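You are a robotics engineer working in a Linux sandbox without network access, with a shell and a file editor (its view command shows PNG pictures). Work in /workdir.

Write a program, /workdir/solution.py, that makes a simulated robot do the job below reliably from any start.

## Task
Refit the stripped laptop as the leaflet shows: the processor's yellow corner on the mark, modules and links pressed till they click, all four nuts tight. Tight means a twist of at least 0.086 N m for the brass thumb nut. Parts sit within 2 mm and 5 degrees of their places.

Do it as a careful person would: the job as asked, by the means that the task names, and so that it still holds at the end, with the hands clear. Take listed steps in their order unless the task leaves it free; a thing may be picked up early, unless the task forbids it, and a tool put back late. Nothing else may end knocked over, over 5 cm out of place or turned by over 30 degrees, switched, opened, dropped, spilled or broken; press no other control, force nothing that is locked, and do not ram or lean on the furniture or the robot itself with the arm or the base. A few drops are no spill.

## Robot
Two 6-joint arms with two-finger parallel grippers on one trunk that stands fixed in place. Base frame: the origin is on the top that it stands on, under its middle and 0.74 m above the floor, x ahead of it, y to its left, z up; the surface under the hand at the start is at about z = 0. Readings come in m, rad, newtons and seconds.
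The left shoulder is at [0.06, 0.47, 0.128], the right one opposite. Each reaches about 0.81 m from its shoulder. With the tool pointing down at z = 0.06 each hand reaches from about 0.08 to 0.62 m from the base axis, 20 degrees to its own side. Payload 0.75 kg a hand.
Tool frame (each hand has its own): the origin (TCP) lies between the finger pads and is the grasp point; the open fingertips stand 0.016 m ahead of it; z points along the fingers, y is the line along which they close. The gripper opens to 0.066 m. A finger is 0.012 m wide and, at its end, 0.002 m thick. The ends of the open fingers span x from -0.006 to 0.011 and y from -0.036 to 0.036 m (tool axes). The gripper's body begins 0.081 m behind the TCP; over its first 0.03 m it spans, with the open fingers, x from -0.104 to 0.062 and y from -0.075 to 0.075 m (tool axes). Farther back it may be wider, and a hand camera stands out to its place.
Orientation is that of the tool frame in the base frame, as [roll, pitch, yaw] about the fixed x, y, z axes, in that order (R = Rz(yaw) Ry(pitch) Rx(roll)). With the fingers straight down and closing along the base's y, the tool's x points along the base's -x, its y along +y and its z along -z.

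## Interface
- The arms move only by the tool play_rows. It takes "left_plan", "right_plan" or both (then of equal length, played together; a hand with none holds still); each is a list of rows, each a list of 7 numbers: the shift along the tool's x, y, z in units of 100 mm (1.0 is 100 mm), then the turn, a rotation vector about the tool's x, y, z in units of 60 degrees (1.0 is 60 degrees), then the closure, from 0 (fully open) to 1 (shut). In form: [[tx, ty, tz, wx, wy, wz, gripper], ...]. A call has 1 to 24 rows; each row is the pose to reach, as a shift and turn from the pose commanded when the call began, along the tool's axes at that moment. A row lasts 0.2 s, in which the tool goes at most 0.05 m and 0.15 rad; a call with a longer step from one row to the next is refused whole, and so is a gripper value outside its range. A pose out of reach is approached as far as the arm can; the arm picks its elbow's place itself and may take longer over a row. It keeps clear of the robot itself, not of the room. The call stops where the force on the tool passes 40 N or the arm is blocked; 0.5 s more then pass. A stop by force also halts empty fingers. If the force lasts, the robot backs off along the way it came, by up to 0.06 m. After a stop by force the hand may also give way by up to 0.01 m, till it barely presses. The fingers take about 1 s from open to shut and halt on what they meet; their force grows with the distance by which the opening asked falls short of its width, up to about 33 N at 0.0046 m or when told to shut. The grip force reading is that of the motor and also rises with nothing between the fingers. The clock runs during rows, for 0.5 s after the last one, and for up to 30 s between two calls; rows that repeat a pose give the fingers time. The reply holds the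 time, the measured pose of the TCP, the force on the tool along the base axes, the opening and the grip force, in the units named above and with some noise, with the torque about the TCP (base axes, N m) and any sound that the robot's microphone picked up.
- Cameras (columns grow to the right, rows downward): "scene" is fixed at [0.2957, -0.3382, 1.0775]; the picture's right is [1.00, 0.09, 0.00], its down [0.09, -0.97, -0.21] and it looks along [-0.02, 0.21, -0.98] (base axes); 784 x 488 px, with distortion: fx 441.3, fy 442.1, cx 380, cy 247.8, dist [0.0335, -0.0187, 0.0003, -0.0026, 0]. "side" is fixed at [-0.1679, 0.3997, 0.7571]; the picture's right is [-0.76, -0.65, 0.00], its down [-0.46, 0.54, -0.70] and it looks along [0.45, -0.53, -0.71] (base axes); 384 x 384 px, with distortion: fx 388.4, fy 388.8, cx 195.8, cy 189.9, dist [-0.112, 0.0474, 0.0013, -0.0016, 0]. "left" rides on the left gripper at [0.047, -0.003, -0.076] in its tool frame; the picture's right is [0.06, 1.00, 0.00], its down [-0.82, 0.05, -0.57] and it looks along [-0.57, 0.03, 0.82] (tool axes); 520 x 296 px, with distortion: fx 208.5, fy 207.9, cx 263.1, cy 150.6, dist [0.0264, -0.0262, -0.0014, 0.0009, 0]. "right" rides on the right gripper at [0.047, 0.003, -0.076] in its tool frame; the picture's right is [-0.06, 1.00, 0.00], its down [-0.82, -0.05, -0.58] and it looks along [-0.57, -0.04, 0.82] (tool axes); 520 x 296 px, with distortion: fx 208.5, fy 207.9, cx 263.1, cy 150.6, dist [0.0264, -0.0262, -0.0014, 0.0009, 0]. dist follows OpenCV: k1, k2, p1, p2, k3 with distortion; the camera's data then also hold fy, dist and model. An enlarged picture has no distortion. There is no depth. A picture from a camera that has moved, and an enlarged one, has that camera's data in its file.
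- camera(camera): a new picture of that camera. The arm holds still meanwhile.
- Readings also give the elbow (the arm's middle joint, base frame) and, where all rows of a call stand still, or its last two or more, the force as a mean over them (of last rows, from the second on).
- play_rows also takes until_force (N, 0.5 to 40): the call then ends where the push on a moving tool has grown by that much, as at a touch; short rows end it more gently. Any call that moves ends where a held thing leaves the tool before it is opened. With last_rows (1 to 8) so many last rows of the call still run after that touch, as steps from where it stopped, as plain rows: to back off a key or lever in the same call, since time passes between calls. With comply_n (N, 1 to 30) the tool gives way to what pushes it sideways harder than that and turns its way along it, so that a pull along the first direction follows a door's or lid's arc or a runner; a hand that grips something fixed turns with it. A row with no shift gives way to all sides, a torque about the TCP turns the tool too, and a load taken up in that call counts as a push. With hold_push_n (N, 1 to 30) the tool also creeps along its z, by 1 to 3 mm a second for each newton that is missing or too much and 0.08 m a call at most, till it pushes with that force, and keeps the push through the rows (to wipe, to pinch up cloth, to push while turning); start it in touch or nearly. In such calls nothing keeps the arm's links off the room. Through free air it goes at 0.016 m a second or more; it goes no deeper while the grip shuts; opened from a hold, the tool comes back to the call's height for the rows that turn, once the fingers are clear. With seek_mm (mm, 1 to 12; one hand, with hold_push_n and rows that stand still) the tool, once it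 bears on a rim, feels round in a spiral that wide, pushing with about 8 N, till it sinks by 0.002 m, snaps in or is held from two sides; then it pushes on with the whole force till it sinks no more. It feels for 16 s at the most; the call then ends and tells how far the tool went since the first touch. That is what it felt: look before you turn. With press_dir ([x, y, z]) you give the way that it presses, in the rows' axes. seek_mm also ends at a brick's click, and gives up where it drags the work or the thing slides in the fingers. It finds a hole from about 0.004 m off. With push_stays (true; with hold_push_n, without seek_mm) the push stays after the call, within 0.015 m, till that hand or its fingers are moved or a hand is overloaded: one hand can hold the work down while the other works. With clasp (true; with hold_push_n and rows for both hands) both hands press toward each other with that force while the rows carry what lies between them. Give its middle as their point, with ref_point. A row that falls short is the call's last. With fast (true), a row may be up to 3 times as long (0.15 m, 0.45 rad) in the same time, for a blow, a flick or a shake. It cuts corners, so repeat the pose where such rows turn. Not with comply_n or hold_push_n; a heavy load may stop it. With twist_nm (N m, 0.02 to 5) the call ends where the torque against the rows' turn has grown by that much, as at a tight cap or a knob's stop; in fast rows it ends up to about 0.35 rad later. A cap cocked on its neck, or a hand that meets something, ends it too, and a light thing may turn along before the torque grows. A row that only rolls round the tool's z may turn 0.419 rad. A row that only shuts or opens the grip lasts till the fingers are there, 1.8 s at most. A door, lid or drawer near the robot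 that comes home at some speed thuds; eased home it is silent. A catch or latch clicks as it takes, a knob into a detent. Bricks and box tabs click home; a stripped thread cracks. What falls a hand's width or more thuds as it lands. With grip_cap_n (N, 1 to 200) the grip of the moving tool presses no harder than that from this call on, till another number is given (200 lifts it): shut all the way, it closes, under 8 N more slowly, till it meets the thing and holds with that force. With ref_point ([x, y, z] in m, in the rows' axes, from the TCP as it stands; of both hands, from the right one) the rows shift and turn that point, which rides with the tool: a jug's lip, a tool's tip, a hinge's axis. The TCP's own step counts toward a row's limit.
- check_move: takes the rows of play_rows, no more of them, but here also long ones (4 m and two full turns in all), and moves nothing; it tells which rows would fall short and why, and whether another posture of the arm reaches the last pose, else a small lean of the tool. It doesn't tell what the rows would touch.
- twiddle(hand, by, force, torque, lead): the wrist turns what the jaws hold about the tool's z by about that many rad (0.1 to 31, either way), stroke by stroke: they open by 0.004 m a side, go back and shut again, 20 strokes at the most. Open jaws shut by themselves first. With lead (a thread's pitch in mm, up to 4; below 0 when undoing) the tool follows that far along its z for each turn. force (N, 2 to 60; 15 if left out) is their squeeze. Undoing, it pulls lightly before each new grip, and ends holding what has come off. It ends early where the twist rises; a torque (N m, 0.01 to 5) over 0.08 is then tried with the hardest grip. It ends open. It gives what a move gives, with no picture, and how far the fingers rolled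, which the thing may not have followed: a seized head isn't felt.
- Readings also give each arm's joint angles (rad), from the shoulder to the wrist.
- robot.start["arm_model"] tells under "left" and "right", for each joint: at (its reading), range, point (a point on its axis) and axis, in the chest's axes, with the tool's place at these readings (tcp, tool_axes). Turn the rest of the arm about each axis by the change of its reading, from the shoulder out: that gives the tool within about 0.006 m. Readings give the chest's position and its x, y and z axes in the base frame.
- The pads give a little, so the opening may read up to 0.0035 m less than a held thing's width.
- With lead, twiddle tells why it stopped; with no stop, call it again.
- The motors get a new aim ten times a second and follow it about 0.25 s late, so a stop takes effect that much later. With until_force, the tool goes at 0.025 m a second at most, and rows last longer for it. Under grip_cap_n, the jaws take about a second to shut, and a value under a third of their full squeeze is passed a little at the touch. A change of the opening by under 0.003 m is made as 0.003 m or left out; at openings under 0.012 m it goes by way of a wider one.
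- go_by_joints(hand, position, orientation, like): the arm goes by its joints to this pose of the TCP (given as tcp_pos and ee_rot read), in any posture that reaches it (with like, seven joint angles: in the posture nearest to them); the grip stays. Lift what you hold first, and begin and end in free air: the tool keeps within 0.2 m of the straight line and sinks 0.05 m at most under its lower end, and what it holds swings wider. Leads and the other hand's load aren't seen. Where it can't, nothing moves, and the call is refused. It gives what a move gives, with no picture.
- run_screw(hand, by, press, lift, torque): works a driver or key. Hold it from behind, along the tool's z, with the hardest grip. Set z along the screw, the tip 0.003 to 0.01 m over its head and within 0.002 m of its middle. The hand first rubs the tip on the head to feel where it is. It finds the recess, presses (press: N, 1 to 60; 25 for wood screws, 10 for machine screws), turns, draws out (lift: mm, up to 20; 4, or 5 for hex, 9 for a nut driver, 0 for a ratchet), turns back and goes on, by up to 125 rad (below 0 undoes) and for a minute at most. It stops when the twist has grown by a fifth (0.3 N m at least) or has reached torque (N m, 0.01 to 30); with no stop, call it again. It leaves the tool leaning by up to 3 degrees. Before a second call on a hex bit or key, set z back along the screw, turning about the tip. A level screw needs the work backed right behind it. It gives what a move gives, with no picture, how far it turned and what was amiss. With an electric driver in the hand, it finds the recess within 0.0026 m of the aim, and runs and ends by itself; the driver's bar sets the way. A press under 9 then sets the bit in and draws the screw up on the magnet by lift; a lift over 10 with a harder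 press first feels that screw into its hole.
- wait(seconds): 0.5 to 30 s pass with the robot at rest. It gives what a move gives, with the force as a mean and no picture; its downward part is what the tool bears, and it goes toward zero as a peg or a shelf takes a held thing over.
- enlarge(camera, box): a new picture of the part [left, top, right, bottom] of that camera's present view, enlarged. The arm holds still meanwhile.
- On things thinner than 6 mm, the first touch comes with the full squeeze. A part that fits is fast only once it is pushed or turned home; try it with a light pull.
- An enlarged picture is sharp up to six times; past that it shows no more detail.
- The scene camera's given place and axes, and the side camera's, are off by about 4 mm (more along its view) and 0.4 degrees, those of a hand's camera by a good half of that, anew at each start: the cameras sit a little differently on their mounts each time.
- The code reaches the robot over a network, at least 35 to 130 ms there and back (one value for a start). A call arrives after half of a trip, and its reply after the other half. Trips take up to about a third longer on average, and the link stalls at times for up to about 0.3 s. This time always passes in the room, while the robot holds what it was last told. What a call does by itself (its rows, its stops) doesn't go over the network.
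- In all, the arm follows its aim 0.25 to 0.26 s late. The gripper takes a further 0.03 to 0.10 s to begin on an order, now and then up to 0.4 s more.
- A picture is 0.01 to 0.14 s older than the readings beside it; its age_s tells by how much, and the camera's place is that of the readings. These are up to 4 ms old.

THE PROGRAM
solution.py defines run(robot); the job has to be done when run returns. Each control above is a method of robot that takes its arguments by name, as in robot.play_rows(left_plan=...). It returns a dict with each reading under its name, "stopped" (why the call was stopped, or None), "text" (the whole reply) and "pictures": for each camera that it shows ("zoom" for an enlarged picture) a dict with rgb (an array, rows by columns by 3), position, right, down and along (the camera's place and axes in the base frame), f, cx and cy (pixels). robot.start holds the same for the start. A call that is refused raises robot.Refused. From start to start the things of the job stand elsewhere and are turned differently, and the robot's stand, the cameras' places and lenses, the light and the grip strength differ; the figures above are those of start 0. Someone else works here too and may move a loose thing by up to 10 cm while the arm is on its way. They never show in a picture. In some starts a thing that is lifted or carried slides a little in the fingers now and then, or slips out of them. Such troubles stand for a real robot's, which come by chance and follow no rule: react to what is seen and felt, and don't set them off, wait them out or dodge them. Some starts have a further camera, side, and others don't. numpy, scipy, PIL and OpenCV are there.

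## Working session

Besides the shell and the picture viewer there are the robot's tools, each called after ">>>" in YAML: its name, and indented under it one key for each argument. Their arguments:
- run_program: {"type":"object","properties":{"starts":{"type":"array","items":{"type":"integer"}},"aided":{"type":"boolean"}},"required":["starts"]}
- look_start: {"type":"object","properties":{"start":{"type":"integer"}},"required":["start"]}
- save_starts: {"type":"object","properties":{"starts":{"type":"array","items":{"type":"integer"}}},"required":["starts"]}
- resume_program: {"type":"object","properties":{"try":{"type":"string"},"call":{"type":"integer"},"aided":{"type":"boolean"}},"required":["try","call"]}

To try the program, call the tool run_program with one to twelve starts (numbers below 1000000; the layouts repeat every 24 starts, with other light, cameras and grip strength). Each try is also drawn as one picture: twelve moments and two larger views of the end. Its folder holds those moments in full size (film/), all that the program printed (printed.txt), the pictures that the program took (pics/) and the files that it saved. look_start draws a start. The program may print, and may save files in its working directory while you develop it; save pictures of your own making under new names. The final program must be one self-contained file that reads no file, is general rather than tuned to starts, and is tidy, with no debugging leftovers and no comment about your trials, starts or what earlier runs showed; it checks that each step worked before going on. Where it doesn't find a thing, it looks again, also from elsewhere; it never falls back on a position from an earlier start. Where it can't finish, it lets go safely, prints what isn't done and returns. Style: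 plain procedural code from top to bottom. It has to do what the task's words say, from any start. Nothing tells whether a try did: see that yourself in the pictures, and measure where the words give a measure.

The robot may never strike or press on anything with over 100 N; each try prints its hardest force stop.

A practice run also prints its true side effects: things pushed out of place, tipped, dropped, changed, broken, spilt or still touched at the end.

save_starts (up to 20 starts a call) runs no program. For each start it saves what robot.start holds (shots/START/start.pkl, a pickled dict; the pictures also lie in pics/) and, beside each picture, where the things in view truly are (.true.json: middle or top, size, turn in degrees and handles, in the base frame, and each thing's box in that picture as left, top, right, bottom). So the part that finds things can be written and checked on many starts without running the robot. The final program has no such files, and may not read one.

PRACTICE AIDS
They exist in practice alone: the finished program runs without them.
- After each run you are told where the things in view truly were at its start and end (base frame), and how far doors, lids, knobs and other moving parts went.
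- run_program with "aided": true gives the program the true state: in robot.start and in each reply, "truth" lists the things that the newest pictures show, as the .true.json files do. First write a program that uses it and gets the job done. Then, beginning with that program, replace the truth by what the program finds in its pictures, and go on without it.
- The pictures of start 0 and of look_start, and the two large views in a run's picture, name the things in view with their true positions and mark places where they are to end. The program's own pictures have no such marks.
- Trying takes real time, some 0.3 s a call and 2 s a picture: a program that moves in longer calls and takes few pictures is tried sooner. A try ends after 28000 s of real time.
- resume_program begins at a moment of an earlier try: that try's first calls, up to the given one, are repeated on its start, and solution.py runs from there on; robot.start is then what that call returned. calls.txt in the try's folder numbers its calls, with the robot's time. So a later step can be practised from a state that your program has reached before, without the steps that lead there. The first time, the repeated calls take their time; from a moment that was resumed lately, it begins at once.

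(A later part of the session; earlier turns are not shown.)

```bash
cd /workdir && F='opening|travel|learn|park|match other|steer|stroke|push'; sed -n '/===== red link/,/RESULT yellow/p' runs/029_start57/log.txt | grep -v -E "$F" | cut -c1-170 | head -50; echo; sed -n '/===== battery/,/RESULT batt/p' runs/029_start40/log.txt | grep -v -E "$F" | cut -c1-170 | head -50
```

```text
1915   2428  ===== red link 0
1916   2428    REPLY check_move None {'right hand would fall short': "row 5, 6, 7, 8, 9, 10 (row 5: the arm would meet the robot's body; short by 0.008 m and 0.035 rad; n
1917   2428    REPLY check_move None {'right hand would fall short': "row 5, 6, 7, 8, 9, 10 (row 5: the arm would meet the robot's body; short by 0.009 m and 0.035 rad; n
1918   2428    REPLY check_move None {'right hand would fall short': "row 5, 6, 7, 8, 9, 10 (row 5: the arm would meet the robot's body; short by 0.006 m and 0.07 rad; no
1919   2428    REPLY check_move None {'right hand would fall short': "row 5, 6, 7, 8, 9, 10 (row 5: the arm would meet the robot's body; short by 0.012 m and 0.07 rad; no
1920   2428    REPLY check_move None {'right hand would fall short': "row 5, 6, 7, 8, 9, 10 (row 5: the arm would meet the robot's body; short by 0.005 m and 0.052 rad; n
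1921   2428    REPLY check_move None {'right hand would fall short': "row 5, 6, 7, 8, 9, 10 (row 5: the arm would meet the robot's body; short by 0.008 m and 0.105 rad; n
1923   2428    REPLY check_move None {'right hand would fall short': "row 5, 6, 7, 8, 9, 10 (row 5: the arm would meet the robot's body; short by 0.008 m and 0.035 rad; n
1924   2428    REPLY check_move None {'right hand would fall short': "row 5, 6, 7, 8, 9, 10 (row 5: the arm would meet the robot's body; short by 0.014 m and 0.087 rad; n
1925   2428    REPLY check_move None {'right hand would fall short': "row 5, 6, 7, 8, 9, 10 (row 5: the arm would meet the robot's body; short by 0.005 m and 0.052 rad; n
1927   2428    REPLY check_move None {'right hand would fall short': "row 5, 6, 7, 8, 9, 10 (row 5: the arm would meet the robot's body; short by 0.011 m and 0.14 rad; no
1928   2428    REPLY check_move None {'right hand would fall short': "row 5, 6, 7, 8, 9, 10 (row 5: the arm would meet the robot's body; short by 0.009 m and 0.035 rad; n
1929   2428    REPLY check_move None {'right hand would fall short': "row 5, 6, 7, 8, 9, 10 (row 5: the arm would meet the robot's body; short by 0.005 m and 0.052 rad; n
1930   2428    REPLY check_move None {'right hand would fall short': "row 5, 6, 7, 8, 9, 10 (row 5: the arm would meet the robot's body; short by 0.011 m and 0.052 rad; n
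1931   2428    REPLY check_move None {'right hand would fall short': "row 5, 6, 7, 8, 9, 10 (row 5: the arm would meet the robot's body; short by 0.006 m and 0.07 rad; no
1932   2428    REPLY check_move None {'right hand would fall short': "row 5, 6, 7, 8, 9, 10 (row 5: the arm would meet the robot's body; short by 0.013 m and 0.157 rad; n
1933   2428    REPLY check_move None {'right hand would fall short': "row 5, 6, 7, 8, 9, 10 (row 5: the arm would meet the robot's body; short by 0.012 m and 0.07 rad; no
1934   2428    REPLY check_move None {'right hand would fall short': "row 5, 6, 7, 8, 9, 10 (row 5: the arm would meet the robot's body; short by 0.008 m and 0.035 rad; n
1935   2428    REPLY check_move None {'right hand would fall short': "row 5, 6, 7, 8, 9, 10 (row 5: the arm would meet the robot's body; short by 0.009 m and 0.035 rad; n
1936   2428    REPLY check_move None {'right hand would fall short': "row 5, 6, 7, 8, 9, 10 (row 5: the arm would meet the robot's body; short by 0.006 m and 0.07 rad; no
1937   2428    REPLY check_move None {'right hand would fall short': "row 5, 6, 7, 8, 9, 10 (row 5: the arm would meet the robot's body; short by 0.012 m and 0.07 rad; no
1938   2428    REPLY check_move None {'right hand would fall short': "row 5, 6, 7, 8, 9, 10 (row 5: the arm would meet the robot's body; short by 0.005 m and 0.052 rad; n
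1939   2428    REPLY check_move None {'right hand would fall short': "row 5, 6, 7, 8, 9, 10 (row 5: the arm would meet the robot's body; short by 0.008 m and 0.105 rad; n
1940   2428   plan red link [358.7 -112.7 5.7 h125.4 t0.0] right lean 10 cost 3.9 final False open 41 hold [ 3.1  0.  19.7] goal [65.0 -70.0 30.0 h180.0 t0.0] 9s
1946   2448    recognise redlink [359.9 -114.7 5.9 h125.4 t0.2] s0.64 d [-2.3  0.2  0.2][-0.1 -0.2  0. ] d244_rredlink
1946   2448   spot -> True
1947   2448    REPLY check_move None {'right hand would fall short': "row 4, 5, 6, 7, 8, 9, 10 (row 4: the arm would meet the robot's body; short by 0.001 m and 0.14 rad;
1948   2448    REPLY check_move None {'right hand would fall short': "row 3, 4, 5, 6, 7, 8, 9, 10 (row 3: the arm would meet the robot's body; short by 0.0 m and 0.052 ra
1949   2448    REPLY check_move None {'right hand would fall short': "row 4, 5, 6, 7, 8, 9, 10 (row 4: the arm would meet the robot's body; short by 0.001 m and 0.14 rad;
1950   2448    REPLY check_move None {'right hand would fall short': "row 4, 5, 6, 7, 8, 9, 10 (row 4: the arm would meet the robot's body; short by 0.003 m and 0.332 rad
1951   2448    REPLY check_move None {'right hand would fall short': "row 4, 5, 6, 7, 8, 9, 10 (row 4: the arm would meet the robot's body; short by 0.002 m and 0.14 rad;
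1953   2448    REPLY check_move None {'right hand would fall short': "row 4, 5, 6, 7, 8, 9, 10 (row 4: the arm would meet the robot's body; short by 0.004 m and 0.367 rad
1955   2448    REPLY check_move None {'right hand would fall short': "row 4, 5, 6, 7, 8, 9, 10 (row 4: the arm would meet the robot's body; short by 0.001 m and 0.105 rad
1956   2448    REPLY check_move None {'right hand would fall short': "row 4, 5, 6, 7, 8, 9, 10 (row 4: the arm would meet the robot's body; short by 0.002 m and 0.14 rad;
1957   2448    REPLY check_move None {'right hand would fall short': "row 4, 5, 6, 7, 8, 9, 10 (row 4: the arm would meet the robot's body; short by 0.003 m and 0.314 rad
1958   2448    REPLY check_move None {'right hand would fall short': "row 3, 4, 5, 6, 7, 8, 9, 10 (row 3: the arm would meet the robot's body; short by 0.001 m and 0.052 
1959   2448    REPLY check_move None {'right hand would fall short': "row 4, 5, 6, 7, 8, 9, 10 (row 4: the arm would meet the robot's body; short by 0.001 m and 0.105 rad
1960   2448    REPLY check_move None {'right hand would fall short': "row 4, 5, 6, 7, 8, 9, 10 (row 4: the arm would meet the robot's body; short by 0.003 m and 0.314 rad
1961   2448    REPLY check_move None {'right hand would fall short': "row 4, 5, 6, 7, 8, 9, 10 (row 4: the arm would meet the robot's body; short by 0.001 m and 0.122 rad
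1962   2448    REPLY check_move None {'right hand would fall short': "row 4, 5, 6, 7, 8, 9, 10 (row 4: the arm would meet the robot's body; short by 0.003 m and 0.297 rad
1963   2448    REPLY check_move None {'right hand would fall short': "row 4, 5, 6, 7, 8, 9, 10 (row 4: the arm would meet the robot's body; short by 0.004 m and 0.384 rad
1964   2448    REPLY check_move None {'right hand would fall short': "row 4, 5, 6, 7, 8, 9, 10 (row 4: the arm would meet the robot's body; short by 0.001 m and 0.14 rad;
1965   2448    REPLY check_move None {'right hand would fall short': "row 4, 5, 6, 7, 8, 9, 10 (row 4: the arm would meet the robot's body; short by 0.001 m and 0.14 rad;
1966   2448    REPLY check_move None {'right hand would fall short': "row 3, 4, 5, 6, 7, 8, 9, 10 (row 3: the arm would meet the robot's body; short by 0.0 m and 0.052 ra
1967   2448    REPLY check_move None {'right hand would fall short': "row 4, 5, 6, 7, 8, 9, 10 (row 4: the arm would meet the robot's body; short by 0.001 m and 0.14 rad;
1968   2448    REPLY check_move None {'right hand would fall short': "row 4, 5, 6, 7, 8, 9, 10 (row 4: the arm would meet the robot's body; short by 0.003 m and 0.332 rad
1969   2448    REPLY check_move None {'right hand would fall short': "row 4, 5, 6, 7, 8, 9, 10 (row 4: the arm would meet the robot's body; short by 0.002 m and 0.14 rad;
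1970   2448   plan red link [359.9 -114.7 5.9 h125.4 t0.2] right lean 10 cost 3.8 final False open 41 hold [ 3.1  0.  19.5] goal [65.0 -70.0 30.0 h45.0 t0.0] 8s
1972   2460    match redlink [359.9 -114.8 6.6 h125.5 t0.9] s0.68 d [-0.   0.   0.7][-0.3  1.   0.1] d245_redlink
1983   2469     lower 1 off [ 0.2 -0.   0.6] rot [0.1 0.2 0.2] F [-0.2 -0.7  1.9]

1348   1629  ===== battery 0
1353   1629   plan battery [-300.2 163.7 8.7 h-0.0 t0.1] left lean -28 cost 1.2 final True open 66 hold [-1.8  0.  24.6] goal [0.0 -70.0 17.0 h0.0 t0.0] 1s
1359   1641    recognise battery [-300.5 164.1 8.8 h0.3 t0.1] s0.90 d [-0.3  0.4  0.1][ 0.1 -0.1  0.3] d201_rbattery
1359   1641   spot -> True
1361   1641   plan battery [-300.5 164.1 8.8 h0.3 t0.1] left lean -28 cost 1.0 final True open 66 hold [-1.8  0.  24.6] goal [0.0 -70.0 17.0 h0.0 t0.0] 0s
1363   1644    match battery [-300.5 163.8 8.7 h0.3 t0.1] s0.92 d [ 0.  -0.2 -0.1][-0. -0.  0.] d202_battery
1373   1652     lower 1 off [0.9 1.  0.8] rot [-0.3 -0.1 -0.2] F [ 0.5 -0.1  0.9]
1374   1654    grip -> True
1375   1656   take -> True
1379   1659    match battery [-0.4 -67.2 43.9 h-0.2 t0.6] s0.71 d [-0.8  0.   0.3][-0.  -0.1  0.1] d204_battery
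1392   1671    lower 4 off [-0.1 -0.3  7.9] rot [-0.2 -0.2  0. ] F [ 0.   2.6 10.6]
1395   1672    match battery [-0.9 -68.5 37.7 h-0.3 t0.6] s0.70 d [-0.3  0.   0.1][-0. -0.  0.] d206_battery
1413   1688    lower 9 off [ 1.9 -4.1  8.9] rot [-0.4 -1.6 -0.1] F [-0.6  2.1 10. ]
1416   1689    match battery [-0.2 -67.3 36.9 h0.1 t2.1] s0.71 d [-0.3  0.   0.2][ 0.3  1.3 -0. ] d208_battery
1433   1704    lower 5 off [ 0.9 -1.7  8.9] rot [-0.1 -0.8 -0.3] F [-0.3  3.5  6.9]
1436   1706    match battery [0.5 -68.5 37.2 h-0.1 t1.2] s0.69 d [ 0.  -0.1  0.1][-0.5  0.4 -0. ] d210_battery
1454   1722    lower 9 off [ 2.4 -3.1  9. ] rot [-0.6 -1.2 -0.1] F [-0.4  1.6  6.1]
1457   1723    match battery [-0.3 -66.6 38.1 h-0.0 t1.7] s0.67 d [-0.2 -0.   0.1][-0.1  0.9  0.1] d212_battery
1478   1741    lower 9 off [-0.4 -3.7  8.8] rot [-0.1 -1.5 -0.1] F [-1.1  3.   9.4]
1481   1742    match battery [-0.5 -68.5 37.6 h-0.3 t1.8] s0.64 d [-0.2 -0.   0.2][-0.2  1.2  0.1] d214_battery
1488   1749    lower 4 off [ 1.5 -1.9  9.1] rot [-0.1 -0.8 -0.2] F [0.1 1.3 6.5]
1491   1750    match battery [0.0 -69.7 36.7 h-0.2 t1.3] s0.69 d [-0.2 -0.   0. ][-0.   0.5 -0. ] d216_battery
1501   1759    lower 4 off [ 0.4 -0.6  8.4] rot [ 0.  -0.5 -0.1] F [-0.8  5.8  6.4]
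1504   1760    match battery [-0.4 -68.3 37.4 h0.0 t0.9] s0.67 d [-0.1  0.  -0. ][0.3 0.2 0. ] d218_battery
1516   1770    lower 4 off [ 1.2 -1.3  9.2] rot [-0.4 -0.5 -0.1] F [0.  0.  5.1]
1516   1770   put -> False
1522   1775    match battery [-1.6 -68.7 23.2 h0.1 t1.1] s0.50 d [-1.6  1.3  6.2][-0.8 -0.6  0.1] d220_battery
1522   1775    match battery [3.0 -69.2 23.7 h0.1 t4.5] s0.54 d [ 0.9 -0.1 -2.4][-4.8  0.1 -0.2] d221_battery
1522   1775   inspect -> [3.1 6.7 0.1 4.5]
1522   1775   settle False true in its socket
1523   1775    REPLY check_move None {'right hand would fall short': 'row 5, 6, 7, 8, 9, 10 (row 5: the arm would meet the other arm; short by 0.054 m and 0.175 rad; no c
1523   1775   plan battery [3.0 -69.2 23.7 h0.1 t4.5] right lean 0 cost 0.2 final True open 66 hold [-2.4  0.  23. ] goal [0.0 -70.0 17.0 h0.0 t0.0] 0s
1529   1788    recognise battery [3.5 -70.7 27.6 h0.4 t14.3] s0.76 d [ 0.5 -1.7  3.7][-9.8 -0.   0.2] d222_rbattery
1529   1788   spot -> True
1530   1788   plan battery [3.5 -70.7 27.6 h0.4 t14.3] right lean 0 cost 0.0 final True open 66 hold [-2.4  0.  23. ] goal [0.0 -70.0 17.0 h0.0 t0.0] 0s
1532   1791    match battery [3.0 -70.4 26.7 h0.3 t14.2] s0.76 d [-0.5  0.5 -0.7][ 0.1  0.1 -0. ] d223_battery
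1541   1799     lower 1 off [-0.8 -0.9 -0.8] rot [-0.3  0.4  0.2] F [ 0.2 -1.3  1.5]
1542   1801    grip -> True
1543   1802   take -> True
1546   1803    match battery [1.1 -70.8 41.8 h0.4 t0.8] s0.70 d [ 0.2  0.1 -0.6][0.2 0.9 0.1] d225_battery
1557   1813    lower 6 off [-0.5  0.5  0.5] rot [-0.  -0.1 -0.1] F [-1.  -1.7  6.3]
1557   1813   put -> True
1563   1818    match battery [-0.1 -69.8 17.7 h0.2 t0.1] s0.79 d [-0.1  0.2  0.7][ 0.1 -0.   0.2] d227_battery
1563   1818    match battery [-0.1 -69.8 17.7 h0.2 t0.1] s0.79 d [0.4 0.7 0.3][ 0.1 -0.1  0. ] d228_battery
1563   1818   inspect -> [0.2 0.7 0.2 0.1]
1563   1818   settle True None
1563   1818  RESULT battery 0 True [-0.1 -69.8 17.7 h0.2 t0.1] 
```

```bash
cd /workdir && cp -r src /tmp/src_029 && wc -l src/*.py && cat mk.sh dbg.sh && cat src/a_vision.py
```

```text
  334 src/a_vision.py
  197 src/b_models.py
  214 src/c_arm.py
  164 src/d_seeing.py
  244 src/e_planning.py
  148 src/f_finding.py
  375 src/g_job.py
 1676 total
#!/bin/bash
cat "$@" > /workdir/solution.py
#!/bin/bash
# usage: dbg.sh 'python lines appended'
cat /workdir/src/[a-y]_*.py /workdir/dev/dbg.py > /workdir/solution.py; echo "$1" >> /workdir/solution.py; python -m py_compile /workdir/solution.py
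from contextlib import suppress

import cv2
import numpy as np
from scipy import fft
from scipy.spatial.transform import Rotation

MM = 0.001
DEG = np.pi / 180


# ------------------------------------------------------------------ poses

def pose(place=(0, 0, 0), turn=(0, 0, 0)):
    """A 4 x 4 pose from a place and a rotation vector or matrix."""
    out = np.eye(4)
    turn = np.asarray(turn, float)
    out[:3, :3] = turn if turn.ndim == 2 else cv2.Rodrigues(turn)[0]
    out[:3, 3] = place
    return out


def inverse(a):
    return pose(-a[:3, :3].T @ a[:3, 3], a[:3, :3].T)


def carry(a, points):
    return np.asarray(points, float) @ a[:3, :3].T + a[:3, 3]


def turn_of(a):
    return Rotation.from_matrix(a[:3, :3]).as_rotvec()


def gap(a, b):
    """Shift and turn that lead from pose a to pose b, in a's axes."""
    between = inverse(a) @ b
    return np.r_[between[:3, 3], turn_of(between)]


def heading(a):
    return np.arctan2(a[1, 0] - a[0, 1], a[0, 0] + a[1, 1])


def tilt_of(a):
    return np.arccos(np.clip(a[2, 2], -1, 1))


def norm(v):
    return float(np.linalg.norm(v))


# ------------------------------------------------------------------ shapes

def box(u, v, wide, deep, corner=0.0):
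    """Outline of a rectangle, with round corners if asked."""
    arc = np.linspace(0, np.pi / 2, 4) if corner else np.zeros(1)
    points = []
    for k, (a, b) in enumerate([(1, 1), (-1, 1), (-1, -1), (1, -1)]):
        middle = np.array([u + a * (wide / 2 - corner), v + b * (deep / 2 - corner)])
        points += [middle + corner * np.array([np.cos(t), np.sin(t)]) for t in arc + k * np.pi / 2]
    return np.array(points)


def disc(u, v, radius, deep=None, start=0, end=360):
    """Outline of a circle or ellipse, or a stretch of it."""
    t = np.radians(np.arange(start, min(end + 1, start + 360), 7.5))
    return np.c_[u + radius * np.cos(t), v + (deep or radius) * np.sin(t)]


def shape(prisms, spacing=1.0, ground=(135, 140, 150, 1)):
    """A model from (outline, foot, top, colour) prisms in mm, with points spaced along its edges.

    A colour with a fourth number is that of a shiny face or an unknown ground, which may look like anything."""
    walls, samples, colours = [], [], []
    for k, (outline, foot, top, colour) in enumerate(sorted(prisms, key=lambda p: p[2])):
        ring = np.pad(np.r_[outline, outline[:1]], [(0, 0), (0, 3 - len(outline[0]))]).astype(float)
        run = np.r_[0, np.cumsum(np.linalg.norm(np.diff(ring, axis=0), axis=1))]
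        count = max(6, round(run[-1] / spacing))
        along = (np.arange(count) + 0.5) * run[-1] / count
        side = np.searchsorted(run, along) - 1
        way = (ring[side + 1] - ring[side]) / (run[side + 1] - run[side])[:, None]
        spot = ring[side] + way * (along - run[side])[:, None]
        for level, face in [(top, 2 * k)] + [(foot, 2 * k + 1)] * int(top > foot):
            samples.append(np.c_[(spot + [0, 0, level]) * MM, way, np.full((count, 2), [face, (top - foot) * MM])])
        cuts = np.unique(np.r_[run[:-1], np.arange(0, run[-1] - 1, 20.0)])
        fine = np.array([np.interp(cuts, run, axis) for axis in ring.T]).T
        onward = np.roll(fine, -1, axis=0)
        walls.append(np.stack([fine + [0, 0, top], onward + [0, 0, top], onward + [0, 0, foot], fine + [0, 0, foot]], 1))
        colours += [colour, [0.55 * c for c in colour]]
    colours.append(ground)
    samples, ends, walls = np.vstack(samples), np.cumsum([len(wall) for wall in walls]), np.vstack(walls) * MM
    return {"walls": walls, "runs": list(zip(np.r_[0, ends[:-1]], ends)), "low": walls.min(axis=(0, 1)),
            "high": walls.max(axis=(0, 1)), "points": samples[:, :3], "ways": samples[:, 3:6],
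            "faces": samples[:, 6].astype(int), "drops": samples[:, 7:], "colours": np.array([c[:3] for c in colours], float),
            "shiny": np.array([len(c) > 3 for c in colours])}


# ------------------------------------------------------------------ pictures

def as_view(picture):
    """A picture without distortion, with its camera's pose."""
    axes = np.array([picture["right"], picture["down"], picture["along"]], float).T
    return {"rgb": np.asarray(picture["rgb"], np.float32), "f": float(picture["f"]),
            "centre": np.array([picture["cx"], picture["cy"]], float) - 0.5,
            "pose": pose(picture["position"], Rotation.from_matrix(axes).as_matrix())}


def shrunk(view, times):
    if times <= 1:
        return view
    rgb = view["rgb"][:view["rgb"].shape[0] // times * times, :view["rgb"].shape[1] // times * times]
    rgb = cv2.resize(rgb, None, fx=1 / times, fy=1 / times, interpolation=cv2.INTER_AREA)
    return dict(view, rgb=rgb, f=view["f"] / times, centre=(view["centre"] + 0.5) / times - 0.5)


def pixels(view, seen):
    """Pixels of points given in the camera's frame."""
    return seen[..., :2] / np.maximum(seen[..., 2:], 0.004) * view["f"] + view["centre"]


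def project(view, points):
    return pixels(view, carry(inverse(view["pose"]), points))


def sample(image, where, outside=0):
    where = np.asarray(where, np.float32)
    return cv2.remap(image, where[..., 0], where[..., 1], cv2.INTER_LINEAR, borderValue=outside)


def fill(canvas, outlines, value):
    cv2.fillPoly(canvas, (outlines * 16 + 0.5).astype(np.int32), value, shift=4)


def paint(view, model, place, canvas=None, value=None):
    """Which face of the model each pixel shows (-1: none); with value, its silhouette in that value."""
    if canvas is None:
        canvas = np.full(view["rgb"].shape[:2], -1, np.int16)
    seen = carry(inverse(view["pose"]) @ place, model["walls"])
    walls = np.clip(pixels(view, seen), -8000, 8000)
    along, drop = walls[:, 1] - walls[:, 0], walls[:, 3] - walls[:, 0]
    facing = along[:, 0] * drop[:, 1] > along[:, 1] * drop[:, 0]
    shown = (seen[:, 0, 2] > 0.004) & (walls.max(axis=1) > -200).all(axis=1)
    for k, (first, last) in enumerate(model["runs"]):
        if shown[first:last].any():
            if facing[first:last].any():
                fill(canvas, walls[first:last][facing[first:last]], 2 * k + 1 if value is None else value)
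            fill(canvas, walls[None, first:last, 0], 2 * k if value is None else value)
    return canvas


def hidden_pixels(view, covers):
    """Where the fingers, or the given (model, pose) pairs, are in the way."""
    hidden = np.zeros(view["rgb"].shape[:2], np.int16)
    for other, other_place in covers:
        paint(view, other, other_place, hidden, 1)
    for points in view.get("blind", ()):
        fill(hidden, cv2.convexHull(pixels(view, points).astype(np.float32))[None, :, 0], 1)
    return cv2.dilate(hidden, np.ones((7, 7), np.uint8)) > 0


def visible_edges(view, model, place, covers):
    """The model's edge points that the view should show, with the faces on both sides of each."""
    faces = paint(view, model, place)
    faces[hidden_pixels(view, covers)] = -2
    seen_from = inverse(view["pose"]) @ place
    seen = carry(seen_from, model["points"])
    spot = pixels(view, seen)
    way = pixels(view, seen + 1e-4 * model["ways"] @ seen_from[:3, :3].T) - spot
    out = np.c_[-way[:, 1], way[:, 0]] / (np.linalg.norm(way, axis=1, keepdims=True) + 1e-12)
    keep = np.flatnonzero((seen[:, 2] > 0.02) & (spot > 4).all(axis=1)
                          & (spot < np.array(faces.shape[::-1]) - 5).all(axis=1))

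    def face_at(offset):
        at = np.round(spot[keep] + offset * out[keep]).astype(int)
        return faces[at[:, 1], at[:, 0]]

    own = model["faces"][keep]
    top = own - own % 2
    wall = np.einsum("mi,mi->m", pixels(view, seen - model["drops"] * seen_from[:3, 2]) - spot, out)[keep]
    inner, outer, beyond = face_at(-1.7), face_at(1.7), face_at(3.0)
    good = np.where(own == top, (wall < 0.3) | (wall > 3), wall >= 0.3) & ((inner == own) | (inner == top))
    good &= (outer != own) & (outer != top) & (outer != -2) & (beyond != -2)
    return keep[good], spot[keep[good]], out[keep[good]], inner[good], outer[good]


def edge_matches(view, model, place, covers, reach):
    """For each visible edge point: where across the edge the picture has steps, and how well each suits."""
    index, spot, out, inner, outer = visible_edges(view, model, place, covers)
    colours = np.log(model["colours"] + 12)
    step = colours[inner] - colours[outer]
    size = np.linalg.norm(step, axis=1)
    known = ~model["shiny"][inner] & ~model["shiny"][outer]
    use = np.flatnonzero(~known | (size > 0.3))
    use = use[np.linspace(0, len(use) - 1, min(len(use), 900)).astype(int)]
    if len(use) < 6:
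        return None
    index, spot, out, inner, outer, step, size, known = [a[use] for a in (index, spot, out, inner, outer, step, size, known)]
    offsets = np.arange(-reach - 2, reach + 2.1, 0.5)
    line = spot[:, None] + offsets[None, :, None] * out[:, None]
    aside = np.c_[-out[:, 1], out[:, 0]][:, None]
    profile = sum(sample(view["rgb"], line + k * aside) for k in (-1, 0, 1)) / 3
    inside = ((line >= 0) & (line <= np.array(view["rgb"].shape[1::-1]) - 1)).all(axis=2)
    slope = np.linalg.norm(profile[:, 1:-3] + profile[:, :-4] - profile[:, 3:-1] - profile[:, 4:], axis=2)
    before, here, after = slope[:, 1:-3], slope[:, 2:-2], slope[:, 3:-1]
    peak = (here > before) & (here >= after) & inside[:, :-8] & inside[:, 8:]
    shift = offsets[4:-4] + 0.25 * (after - before) / np.maximum(2 * here - before - after, 1e-6) * peak
    found = np.log(profile[:, :-8] + 12) - np.log(profile[:, 8:] + 12)
    strength = np.linalg.norm(found, axis=2)
    agree = np.einsum("mlc,mc->ml", found, step / (size[:, None] + 1e-9)) / (strength + 1e-9)
    wanted = np.where(known, np.clip(0.45 * size, 0.15, 1.0), 0.35)[:, None]
    suits = np.clip(strength / wanted - 0.25, 0, 1) * np.where(known[:, None], np.clip(agree, 0, 1) ** 3, 0.8) * peak
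    weight = np.where(inner % 2 == 1, 0.3, np.where(outer == inner + 1, 0.5, 1.0))
    return {"view": view, "index": index, "points": model["points"][index], "spot": spot, "out": out,
            "shift": shift, "suits": suits, "weight": weight}


def edge_terms(match, place, spread):
    """Residuals in pixels, their weights and their derivatives by a shift and turn in the model's axes."""
    view = match["view"]
    seen_from = inverse(view["pose"]) @ place
    seen = carry(seen_from, match["points"])
    moved = np.einsum("mi,mi->m", pixels(view, seen) - match["spot"], match["out"])
    off = match["shift"] - moved[:, None]
    score = match["suits"] / (1 + (off / spread) ** 2) ** 2
    best = (np.arange(len(off)), score.argmax(axis=1))
    pull = np.c_[match["out"], -np.einsum("mi,mi->m", match["out"], seen[:, :2]) / seen[:, 2]] * view["f"] / seen[:, 2:]
    pull = pull @ seen_from[:3, :3]
    return off[best], score[best] * match["weight"], np.c_[pull, np.cross(match["points"], pull)]


def fit(views, model, guess, doubt, search, covers=(), prior=None):
    """Fit the model's edges to the views.

    doubt: how far the pose may be from prior (else from guess), as shifts and turns in the model's axes,
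    or as their covariance.
    search: how far (m) an edge may lie from where the guess puts it.
    Returns the pose, the share of the edges that were found, and the pose's information matrix."""
    place, prior = guess, guess if prior is None else prior
    stiffness = np.linalg.inv(doubt if np.ndim(doubt) == 2 else np.diag(np.square(doubt)))
    share, knowledge = 0.0, np.zeros((6, 6))
    for reach_m in [search / 2.2 ** k for k in range(4) if search / 2.2 ** k > 0.5 * MM] + [0.0, 0.0]:
        matches = []
        for view in views:
            distance = max(0.08, min(view["pose"][2, 3] / 0.8, norm(view["pose"][:3, 3] - place[:3, 3])))
            reach = max(2.5, reach_m * view["f"] / distance)
            times = int(np.ceil(reach / 9))
            match = edge_matches(shrunk(view, times), model, place, covers, np.ceil(reach / times))
            if match:
                matches.append((match, reach / times))
        if not matches:
            return guess, 0.0, np.zeros((6, 6))
        for narrowing in (1.0, 0.7, 0.5, 0.35, 0.25, 0.25):
            knowledge, drive, hits, total = np.zeros((6, 6)), np.zeros(6), 0.0, 0.0
            for match, reach in matches:
                spread = max(0.8, reach * narrowing)
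                off, weight, slope = edge_terms(match, place, spread)
                hits += (np.minimum(2 * weight, match["weight"])).sum()
                total += match["weight"].sum()
                weight = weight / spread ** 2 * min(1.0, 300 / len(off))
                knowledge += slope.T @ (slope * weight[:, None])
                drive += slope.T @ (off * weight)
            change = np.linalg.solve(knowledge + stiffness, drive + stiffness @ gap(place, prior))
            place = place @ pose(change[:3], change[3:])
            share = hits / (total + 10)
    return place, share, knowledge


def plan_view(view, middle, reach, grain):
    """The view as seen on the level plane through middle, up to reach (x, y) from it, at grain metres a pixel."""
    half = np.ceil(np.asarray(reach) / grain).astype(int)
    eye = view["pose"][:3, 3]
    plan = {"pose": pose(eye, np.diag([1.0, -1.0, -1.0])), "f": (eye[2] - middle[2]) / grain,
            "centre": half + (eye[:2] - middle[:2]) * [1, -1] / grain}
    columns, rows = np.meshgrid(np.arange(-half[0], half[0] + 1), np.arange(-half[1], half[1] + 1))
    plan["ground"] = middle + np.stack([columns, -rows, 0 * rows], axis=-1) * grain
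    source = shrunk(view, int(grain * view["f"] / norm(eye - middle)))
    where = project(source, plan["ground"])
    plan["rgb"] = sample(source["rgb"], where)
    plan["shown"] = ((where > 0) & (where < np.array(source["rgb"].shape[1::-1]) - 1)).all(axis=2)
    return plan


def tints(rgb):
    """Two hue channels and a weak brightness channel."""
    red, green, blue = np.moveaxis(np.log(np.asarray(rgb, np.float32) + 15), -1, 0)
    return np.stack([red - green, blue - green, (red + green + blue) * 0.17], axis=-1)


def ridges(rgb):
    """The direction of edges as a doubled angle, with a strength that saturates."""
    logs = np.log(rgb + 15)
    across, down = cv2.Sobel(logs, -1, 1, 0, scale=1 / 4), cv2.Sobel(logs, -1, 0, 1, scale=1 / 4)
    doubled = np.stack([(across ** 2 - down ** 2).sum(axis=2), 2 * (across * down).sum(axis=2)], axis=-1)
    return doubled / (np.linalg.norm(doubled, axis=2, keepdims=True) + 0.12)


def likely_places(view, model, rest, reach, turns, count, fineness):
    """Poses near rest, turned about the vertical, at which the view looks like the model; the likeliest first."""
    size = model["high"] - model["low"]
    grain = max(norm(size[:2]) / fineness, 0.7 * MM)
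    corners = carry(pose(turn=rest[:3, :3]), [model["low"], model["high"]])
    middle = rest[:3, 3] + [0, 0, corners[:, 2].max()]
    half = int(0.5 * (norm(size) + 2 * norm((model["high"] + model["low"])[:2] / 2)) / grain) + 2
    plan = plan_view(view, middle, np.asarray(reach) * np.ones(2) + half * grain, grain)
    if not plan["shown"].any():
        return []
    shown = cv2.erode(plan["shown"].astype(np.uint8), np.ones((3, 3), np.uint8))[..., None]
    tint, padded = tints(plan["rgb"]), [fft.next_fast_len(length, True) for length in shown.shape[:2]]
    spectrum = fft.rfft2(np.dstack([ridges(plan["rgb"]) * shown, tint, (tint ** 2).sum(axis=2)]), padded, (0, 1))
    offset = plan["centre"] - np.array(shown.shape[1::-1]) // 2 + half
    stamp = {"pose": plan["pose"], "f": plan["f"] * 2, "centre": offset * 2 + 0.5, "rgb": np.zeros((4 * half + 2,) * 2)}
    palette = model["colours"].astype(np.float32)
    best, best_turn = -9.0, 0.0
    for turn in turns:
        faces = paint(stamp, model, pose(rest[:3, 3], Rotation.from_rotvec([0, 0, turn]).as_matrix() @ rest[:3, :3]))
        rgb = cv2.resize(palette[faces], None, fx=0.5, fy=0.5, interpolation=cv2.INTER_AREA)
        body = cv2.resize((faces >= 0).astype(np.float32), None, fx=0.5, fy=0.5, interpolation=cv2.INTER_AREA) ** 4
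        body = (body / body.sum())[..., None]
        outline, wanted = ridges(rgb), tints(rgb)
        template = np.dstack([outline / np.linalg.norm(outline, axis=2).sum(), -2 * wanted * body, body])
        product = np.add.reduceat(spectrum * fft.rfft2(template, padded, (0, 1)).conj(), [0, 2], axis=2)
        sums = fft.irfft2(product, padded, (0, 1))[:len(shown) - 2 * half, :shown.shape[1] - 2 * half]
        score = sums[..., 0] - 0.8 * np.sqrt(np.maximum(sums[..., 1] + (wanted ** 2 * body).sum(), 0) + 0.03)
        best, best_turn = np.maximum(score, best), np.where(score > best, turn, best_turn)
    best[shown[half:-half, half:-half, 0] == 0] = -9.0
    places = []
    while len(places) < count and best.max() > -0.3:
        row, column = np.unravel_index(best.argmax(), best.shape)
        turn = Rotation.from_rotvec([0, 0, best_turn[row, column]]).as_matrix()
        at = np.r_[plan["ground"][row + half, column + half, :2], rest[2, 3]]
        places.append((pose(at, turn @ rest[:3, :3]), float(best.max())))
        cv2.circle(best, (int(column), int(row)), max(2, int(0.7 * size[:2].min() / grain)), -9.0, -1)
    return places
```

```bash
cd /workdir && cat src/b_models.py
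```

```text
# ------------------------------------------------------------------ what the things look like
# Lengths are in mm. u runs to the right and v away from the reader of the leaflet; a part's foot is at height 0.

GREY, DARK, BLACK, WHITE = (115, 116, 124), (58, 60, 64), (30, 30, 33), (200, 198, 195)
GREEN, RED, BLUE, YELLOW, COPPER = (38, 86, 62), (180, 52, 50), (45, 90, 160), (200, 165, 40), (145, 78, 38)
STEEL, BRASS = (140, 140, 150, 1), (180, 140, 50, 1)
FLOOR, BOARD, RIM, SOCKET, BOSS, NUT_FOOT, STUD_TIP = 17.0, 19.5, 21.9, 22.6, 26.6, 29.8, 36.6
SINK_STUDS, BATTERY_STUDS = [(33, 46), (-33, 46)], [(101, -70), (-101, -70)]


def decal(outline, height, colour, layer=1):
    return outline, height + 0.02 * layer, height + 0.02 * layer, colour


def ear(u, v, radius, hole, foot, top, colour):
    return [(disc(u, v, radius), foot, top, colour), decal(disc(u, v, hole), top, STEEL)]


def socket(outline, foot, colour):
    return [(outline, foot, SOCKET, BLACK), decal(outline, SOCKET, colour)]


def mat_prisms():
    return [(box(0, 46, 862, 333, 8), 0, 8, WHITE)]


def laptop_prisms():
    outer, inner = box(0, 0, 329.8, 227.8, 8.5), box(0, 0, 324.1, 222.1, 5.8)
    board = [(84, 110), (-84, 110), (-84, 30), (-161, 30), (-161, -38), (-12, -38), (-12, -31), (96, -31), (96, 30),
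             (84, 30)]
    prisms = [(outer, FLOOR, FLOOR, GREY), (np.r_[outer, outer[:1], inner[:1], inner[::-1]], FLOOR, RIM, DARK),
              (np.array(board), FLOOR, BOARD, GREEN), *socket(box(0, -23, 22, 12), BOARD, RED),
              *socket(box(89, 10, 12, 14), BOARD, YELLOW), *socket(box(120, -31, 30, 22), FLOOR, WHITE),
              *socket(box(0, 62, 37.5, 37.5), BOARD, WHITE)]
    for side in (-1, 1):
        prisms += [decal(disc(120 * side, 66, 27), FLOOR, DARK), decal(box(138 * side, -76, 34, 58, 3), FLOOR, DARK),
                   *socket(box(40 * side, 11, 68, 30), BOARD, WHITE), *socket(box(-119, 19 * side - 4, 78, 22), BOARD, WHITE)]
        prisms += [(box(u * side, 44, 7.8, 7.8, 1), BOARD, 22.4, (85, 85, 88)) for u in (54, 66)]
    for u, v in SINK_STUDS + BATTERY_STUDS:
        prisms += [(disc(u, v, 4), BOARD if v > 0 else FLOOR, BOSS, STEEL), (disc(u, v, 1.8), BOSS, 35.0, STEEL)]
    return prisms


def laptop_shape(prisms):
    """The laptop's model, without the inner edge of its rim: that is lost in a shadow whose border looks like it."""
    model = shape(prisms, 1.5, (150, 155, 160))
    u, v, height = np.abs(model["points"].T) / MM
    keep = ~np.isclose(height, RIM) | (u > 162.5) | (v > 111.5)
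    return dict(model, **{key: model[key][keep] for key in ("points", "ways", "faces", "drops")})


def speaker_prisms(side, mark):
    return [(box(0, 0, 33.7, 57.5, 2.6), 0, 12, DARK), decal(box(0, 26.5, 26, 2.8), 12, mark),
            decal(disc(0, -11.2, 14.6), 12, (85, 87, 82)), decal(disc(0, -11.2, 11.5), 12, (35, 35, 38, 1), 2),
            decal(disc(0, 16, 12.5, 8.8), 12, (35, 35, 38, 1)),
            *ear(8 * side, 33, 4.6, 2, 0, 3.1, mark), *ear(-21 * side, -24, 4.6, 2, 0, 3.1, mark)]


def fan_prisms():
    return [(np.r_[[(28, 31), (-28, 31)], disc(0, 0, 28, start=180)], 0, 12, STEEL), decal(disc(0, 0, 20), 12, BLACK),
            *ear(27, -22, 5, 2, 0, 3.1, (42, 42, 45)), *ear(-27, -22, 5, 2, 0, 3.1, (42, 42, 45))]


def port_prisms():
    return [(box(0, 0, 58, 34, 1.5), 0, 2.6, (85, 48, 135)), (box(-24, 0, 9, 14), 2.6, 5.4, YELLOW),
            (box(19, 9, 19.8, 14.3), 2.6, 9.8, STEEL), (box(19, -9, 19.8, 14.3), 2.6, 9.8, STEEL),
            *ear(13, 21, 4.8, 2, 0, 2.62, BRASS), *ear(-19, -21, 4.8, 2, 0, 2.62, BRASS)]


def processor_prisms():
    corner = np.array([(0, 0), (7.4, 0), (0, 7.4)])
    return [(box(0, 0, 37.6, 37.6), 0, 1.3, GREEN), (box(0, 0, 29.9, 29.9, 2.5), 1.3, 4.3, STEEL),
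            decal(corner - 18.4, 1.3, YELLOW), decal(corner - 14.05, 4.3, YELLOW)]


def sink_prisms():
    u = np.r_[22, np.linspace(32, 98, 13), 146]
    t = np.clip((u - 32) / 66, 0, 1)
    middle, slope = np.c_[u, 4 + 38 * t * t * (3 - 2 * t)], 38 * 6 * t * (1 - t) / 66
    aside = 4.5 * np.c_[-slope, np.ones(len(u))] / np.hypot(slope, 1)[:, None]
    pipe = np.r_[middle - aside, (middle + aside)[::-1]]
    prisms = [(box(0, 0, 44, 44, 2.8), 9.9, 12.3, COPPER), (box(0, 4, 43.6, 19.5, 2), 12.3, 18.6, (40, 41, 44)),
              (pipe, 12.3, 15.8, COPPER), ((pipe * [-1, 1])[::-1], 12.3, 15.8, COPPER)]
    for side in (-1, 1):
        prisms += [(box(119.5 * side, 42.5, 47.5, 9.6), 0, 12.2, BLACK), (box(25 * side, -16, 6, 8), 9.9, 12.35, STEEL),
                   *ear(33 * side, -16, 6.5, 2.4, 9.9, 12.4, STEEL)]
    return prisms


def radio_prisms():
    return [(box(0, 0, 30, 22), 0, 1.2, GREEN), decal(box(13, 0, 3.4, 18.7), 1.2, BRASS),
            (box(-2.2, 0, 23.9, 20.9, 1.2), 1.2, 4.9, WHITE), decal(box(-2.2, -3.9, 7.9, 7.9), 4.9, (100, 100, 100))]


def drive_prisms():
    return [(box(0, 0, 78, 22), 0, 1.2, (38, 38, 40)), decal(box(37, 0, 3.3, 18.8), 1.2, BRASS),
            (box(-3, 0, 69.3, 22), 1.2, 8, (160, 92, 35)), decal(box(-3, 0, 44.1, 7.1), 8, WHITE)]


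def memory_prisms():
    return [(box(0, 0, 68, 30), 0, 1.2, BLUE), decal(box(0, 13, 63, 3.4), 1.2, (130, 120, 110, 1)),
            (box(0, -2.3, 65.5, 24.8, 0.5), 1.2, 5.1, BLUE), decal(box(0, -2, 46, 11.1), 5.1, WHITE)]


def battery_prisms():
    prisms = [(box(0, 0, 183.2, 51.4, 1.8), 0, 13, (52, 52, 55)), decal(box(0, 0, 150.5, 40.3), 13, (175, 175, 172)),
              (box(0, 32, 22, 10), 1.6, 5.5, RED)]
    for side in (-1, 1):
        prisms += [(box(94.5 * side, 0, 7, 9.8), 10.1, 12.9, (52, 52, 55)),
                   *ear(101 * side, 0, 6.5, 2.4, 10.1, 12.95, (52, 52, 55))]
    return prisms


def red_link_prisms():
    """With the O and the stems of its print POWER, which tells its ends apart."""
    return [(box(0, 0, 22, 25, 1.4), 0, 8, RED), decal(disc(0, -4.3, 1.8), 8, WHITE), decal(disc(0, -4.3, 1), 8, RED, 2),
            *[decal(box(0, v, 3.6, 0.85), 8, WHITE) for v in (-9.1, 3, 6.5)]]


def yellow_link_prisms():
    """With the O of its print PORTS."""
    return [(box(0, 0, 28, 14, 1.4), 0, 8, YELLOW), decal(disc(-4.2, 0, 2.2), 8, BLACK), decal(disc(-4.2, 0, 1.4), 8, YELLOW, 2)]


def nut_prisms():
    return [(disc(0, 0, 7.5), 0, 9, BRASS), decal(disc(0, 0, 2.3), 9, (50, 45, 35))]


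def lying_nut(view, place):
    """A nut on its side as this view shows it: its silhouette, and its nearer face with the hole."""
    near = 1 if carry(inverse(place), view["pose"][:3, 3])[0] > 0 else -1
    far, face, hole = [np.c_[np.full(48, u * near), disc(0, 7.3, radius)][::near]
                       for u, radius in ((-4.5, 7.5), (4.5, 7.5), (4.5, 2.3))]
    rims = np.r_[far, face]
    hull = cv2.convexHull(project(view, carry(place, rims * MM)).astype(np.float32), clockwise=True, returnPoints=False)
    return shape([decal(rims[hull[:, 0]], 0, BRASS), decal(face, 0, BRASS, 2), decal(hole, 0, (50, 45, 35, 1), 3)], 0.6)


def fingertips(opening):
    """The outline of the fingers as the hand camera sees it, before a brighter ground, in the tool's frame."""
    right = np.array([(15.0, 20.4, -24), (7.1, 2.5, 16), (7.5, 0, 16), (-2.7, 0, 16), (-17.3, 4.1, -24), (-10, 30, -24)])
    right = right + [0, opening / MM / 2, 0]
    return shape([(box(0, 0, 2000, 2000) @ np.eye(2, 3) + [0, 0, 100], -0.01, -0.01, GREY), (right, 0, 0, BLACK),
                  (right[::-1] * [1, -1, 1], 0, 0, BLACK)], 0.4)


# Points in the tool's frame: what a finger hides from the hand camera, its tip, and the gripper's body.
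FINGER_BULK = [MM * np.array([(-2.9, -0.2, 16.2), (7.8, -0.2, 16.2), (7.6, 2.7, 16.2), (-17.5, 3.7, -24), (15.5, 21, -24)]),
               MM * np.array([(-17.5, 3.7, -24), (10, 10, -6), (7, 48, -8), (-2, 68, -14), (-36, 110, -62), (-33, 2, -60)])]
FINGERTIP = MM * np.array([(x + spread * up, y + 0.45 * up * (y > 0), 16 - up) for up in (0, 6, 14)
                           for x, spread in ((-2.7, -0.36), (2.5, 0), (7.5, 0.2)) for y in (0, 2.2)])
GRIPPER_BODY = MM * np.array([(-104, 30, -95), (-104, -30, -95), (-104, 30, -135), (-104, -30, -135), (20, 75, -81),
                              (20, -75, -81), (-20, 75, -81), (-20, -75, -81), (64, 20, -76), (64, -20, -76),
                              (64, 0, -110), (0, 0, 16)])


def kind_of(prisms, seats, grips, entry, alike=(180,), pivot=(0, 0, 0), clicks=False):
    """seats: (u, v, height) in the laptop. entry: how far above its seat the part meets its pins or guides.
    grips: (u, v, lowest and highest height of the fingertips, whether they close along u, width).
    alike: the turns about pivot after which it looks much the same."""
    return {"prisms": prisms, "model": shape(prisms, 0.6), "sole": shape([(prisms[0][0], 0, 0, GREY)], 50),
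            "seats": seats, "grips": grips, "entry": entry * MM,
            "alike": np.radians(alike), "pivot": np.multiply(pivot, MM), "clicks": clicks}


def all_kinds():
    speaker_grips = [(0, v, 4, 8, True, 33.7) for v in (0, -8, 10)]
    kinds = {
        "blue speaker": kind_of(speaker_prisms(-1, BLUE), [(-138, -76, FLOOR)], speaker_grips + [(4, 0, 6, 8, False, 57.5)], 8.3),
        "red speaker": kind_of(speaker_prisms(1, RED), [(138, -76, FLOOR)], speaker_grips + [(-4, 0, 6, 8, False, 57.5)], 8.3),
        "fan": kind_of(fan_prisms(), [(-120, 66, FLOOR), (120, 66, FLOOR)],
                       [(0, 6, 4, 8, True, 56), (0, 1.5, 6, 8, False, 59)], 8.3, (90, 180, 270)),
        "port board": kind_of(port_prisms(), [(129, 10, FLOOR)], [(24, 0, 3.8, 6, False, 32.3)], 8.3),
        "processor": kind_of(processor_prisms(), [(0, 62, SOCKET)],
                             [(0, 0, 2.3, 2.5, along_u, 29.9) for along_u in (True, False)], 3, (90, 180, 270)),
        "heat sink": kind_of(sink_prisms(), [(0, 62, FLOOR)], [(0, 4, 13.8, 15, False, 19.5)], 10, ()),
        "radio card": kind_of(radio_prisms(), [(120, -31, SOCKET)], [(-4, 0, 2.1, 2.4, False, 20.9)], 3,
                              pivot=(-2.2, 0, 0), clicks=True),
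        "drive": kind_of(drive_prisms(), [(-119, 15, SOCKET), (-119, -23, SOCKET)],
                         [(u, 0, 2.5, 4.5, False, 22) for u in (-2, -15, 12)], 3, pivot=(-3, 0, 0), clicks=True),
        "memory module": kind_of(memory_prisms(), [(-40, 11, SOCKET), (40, 11, SOCKET)],
                                 [(u, -2.3, 2.3, 2.6, False, 24.8) for u in (0, -14, 14)], 3, pivot=(0, -2.2, 0), clicks=True),
        "battery": kind_of(battery_prisms(), [(0, -70, FLOOR)], [(0, 0, 7, 9, False, 51.4)], 10),
        "red link": kind_of(red_link_prisms(), [(0, -29, SOCKET)],
                            [(0, 0, 2.5, 4.5, True, 22), (0, 0, 2.5, 4.5, False, 25)], 3, (90, 180, 270), clicks=True),
        "yellow link": kind_of(yellow_link_prisms(), [(96, 10, SOCKET)],
                               [(0, 0, 2.5, 4.5, False, 14), (0, 0, 2.5, 4.5, True, 28)], 3, clicks=True),
        "nut": kind_of(nut_prisms(), [(u, v, STUD_TIP) for u, v in SINK_STUDS + BATTERY_STUDS],
                       [(0, 0, 3, 5.5, False, 15)], 0, ()),
        "toppled nut": kind_of([(box(0, 0, 9, 14), 3, 12, BRASS)], [],
                               [(u, 0, 4.5, 6, False, 15) for u in (0, -2, 2)] + [(0, 0, 6, 11, True, 9)], 0, (45, 90, 135))}
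    kinds["toppled nut"]["model"]["as seen"] = lying_nut
    for name, kind in kinds.items():
        kind.update(name=name.replace("toppled ", ""), round=name == "nut", toppled=name == "toppled nut")
    return kinds
```

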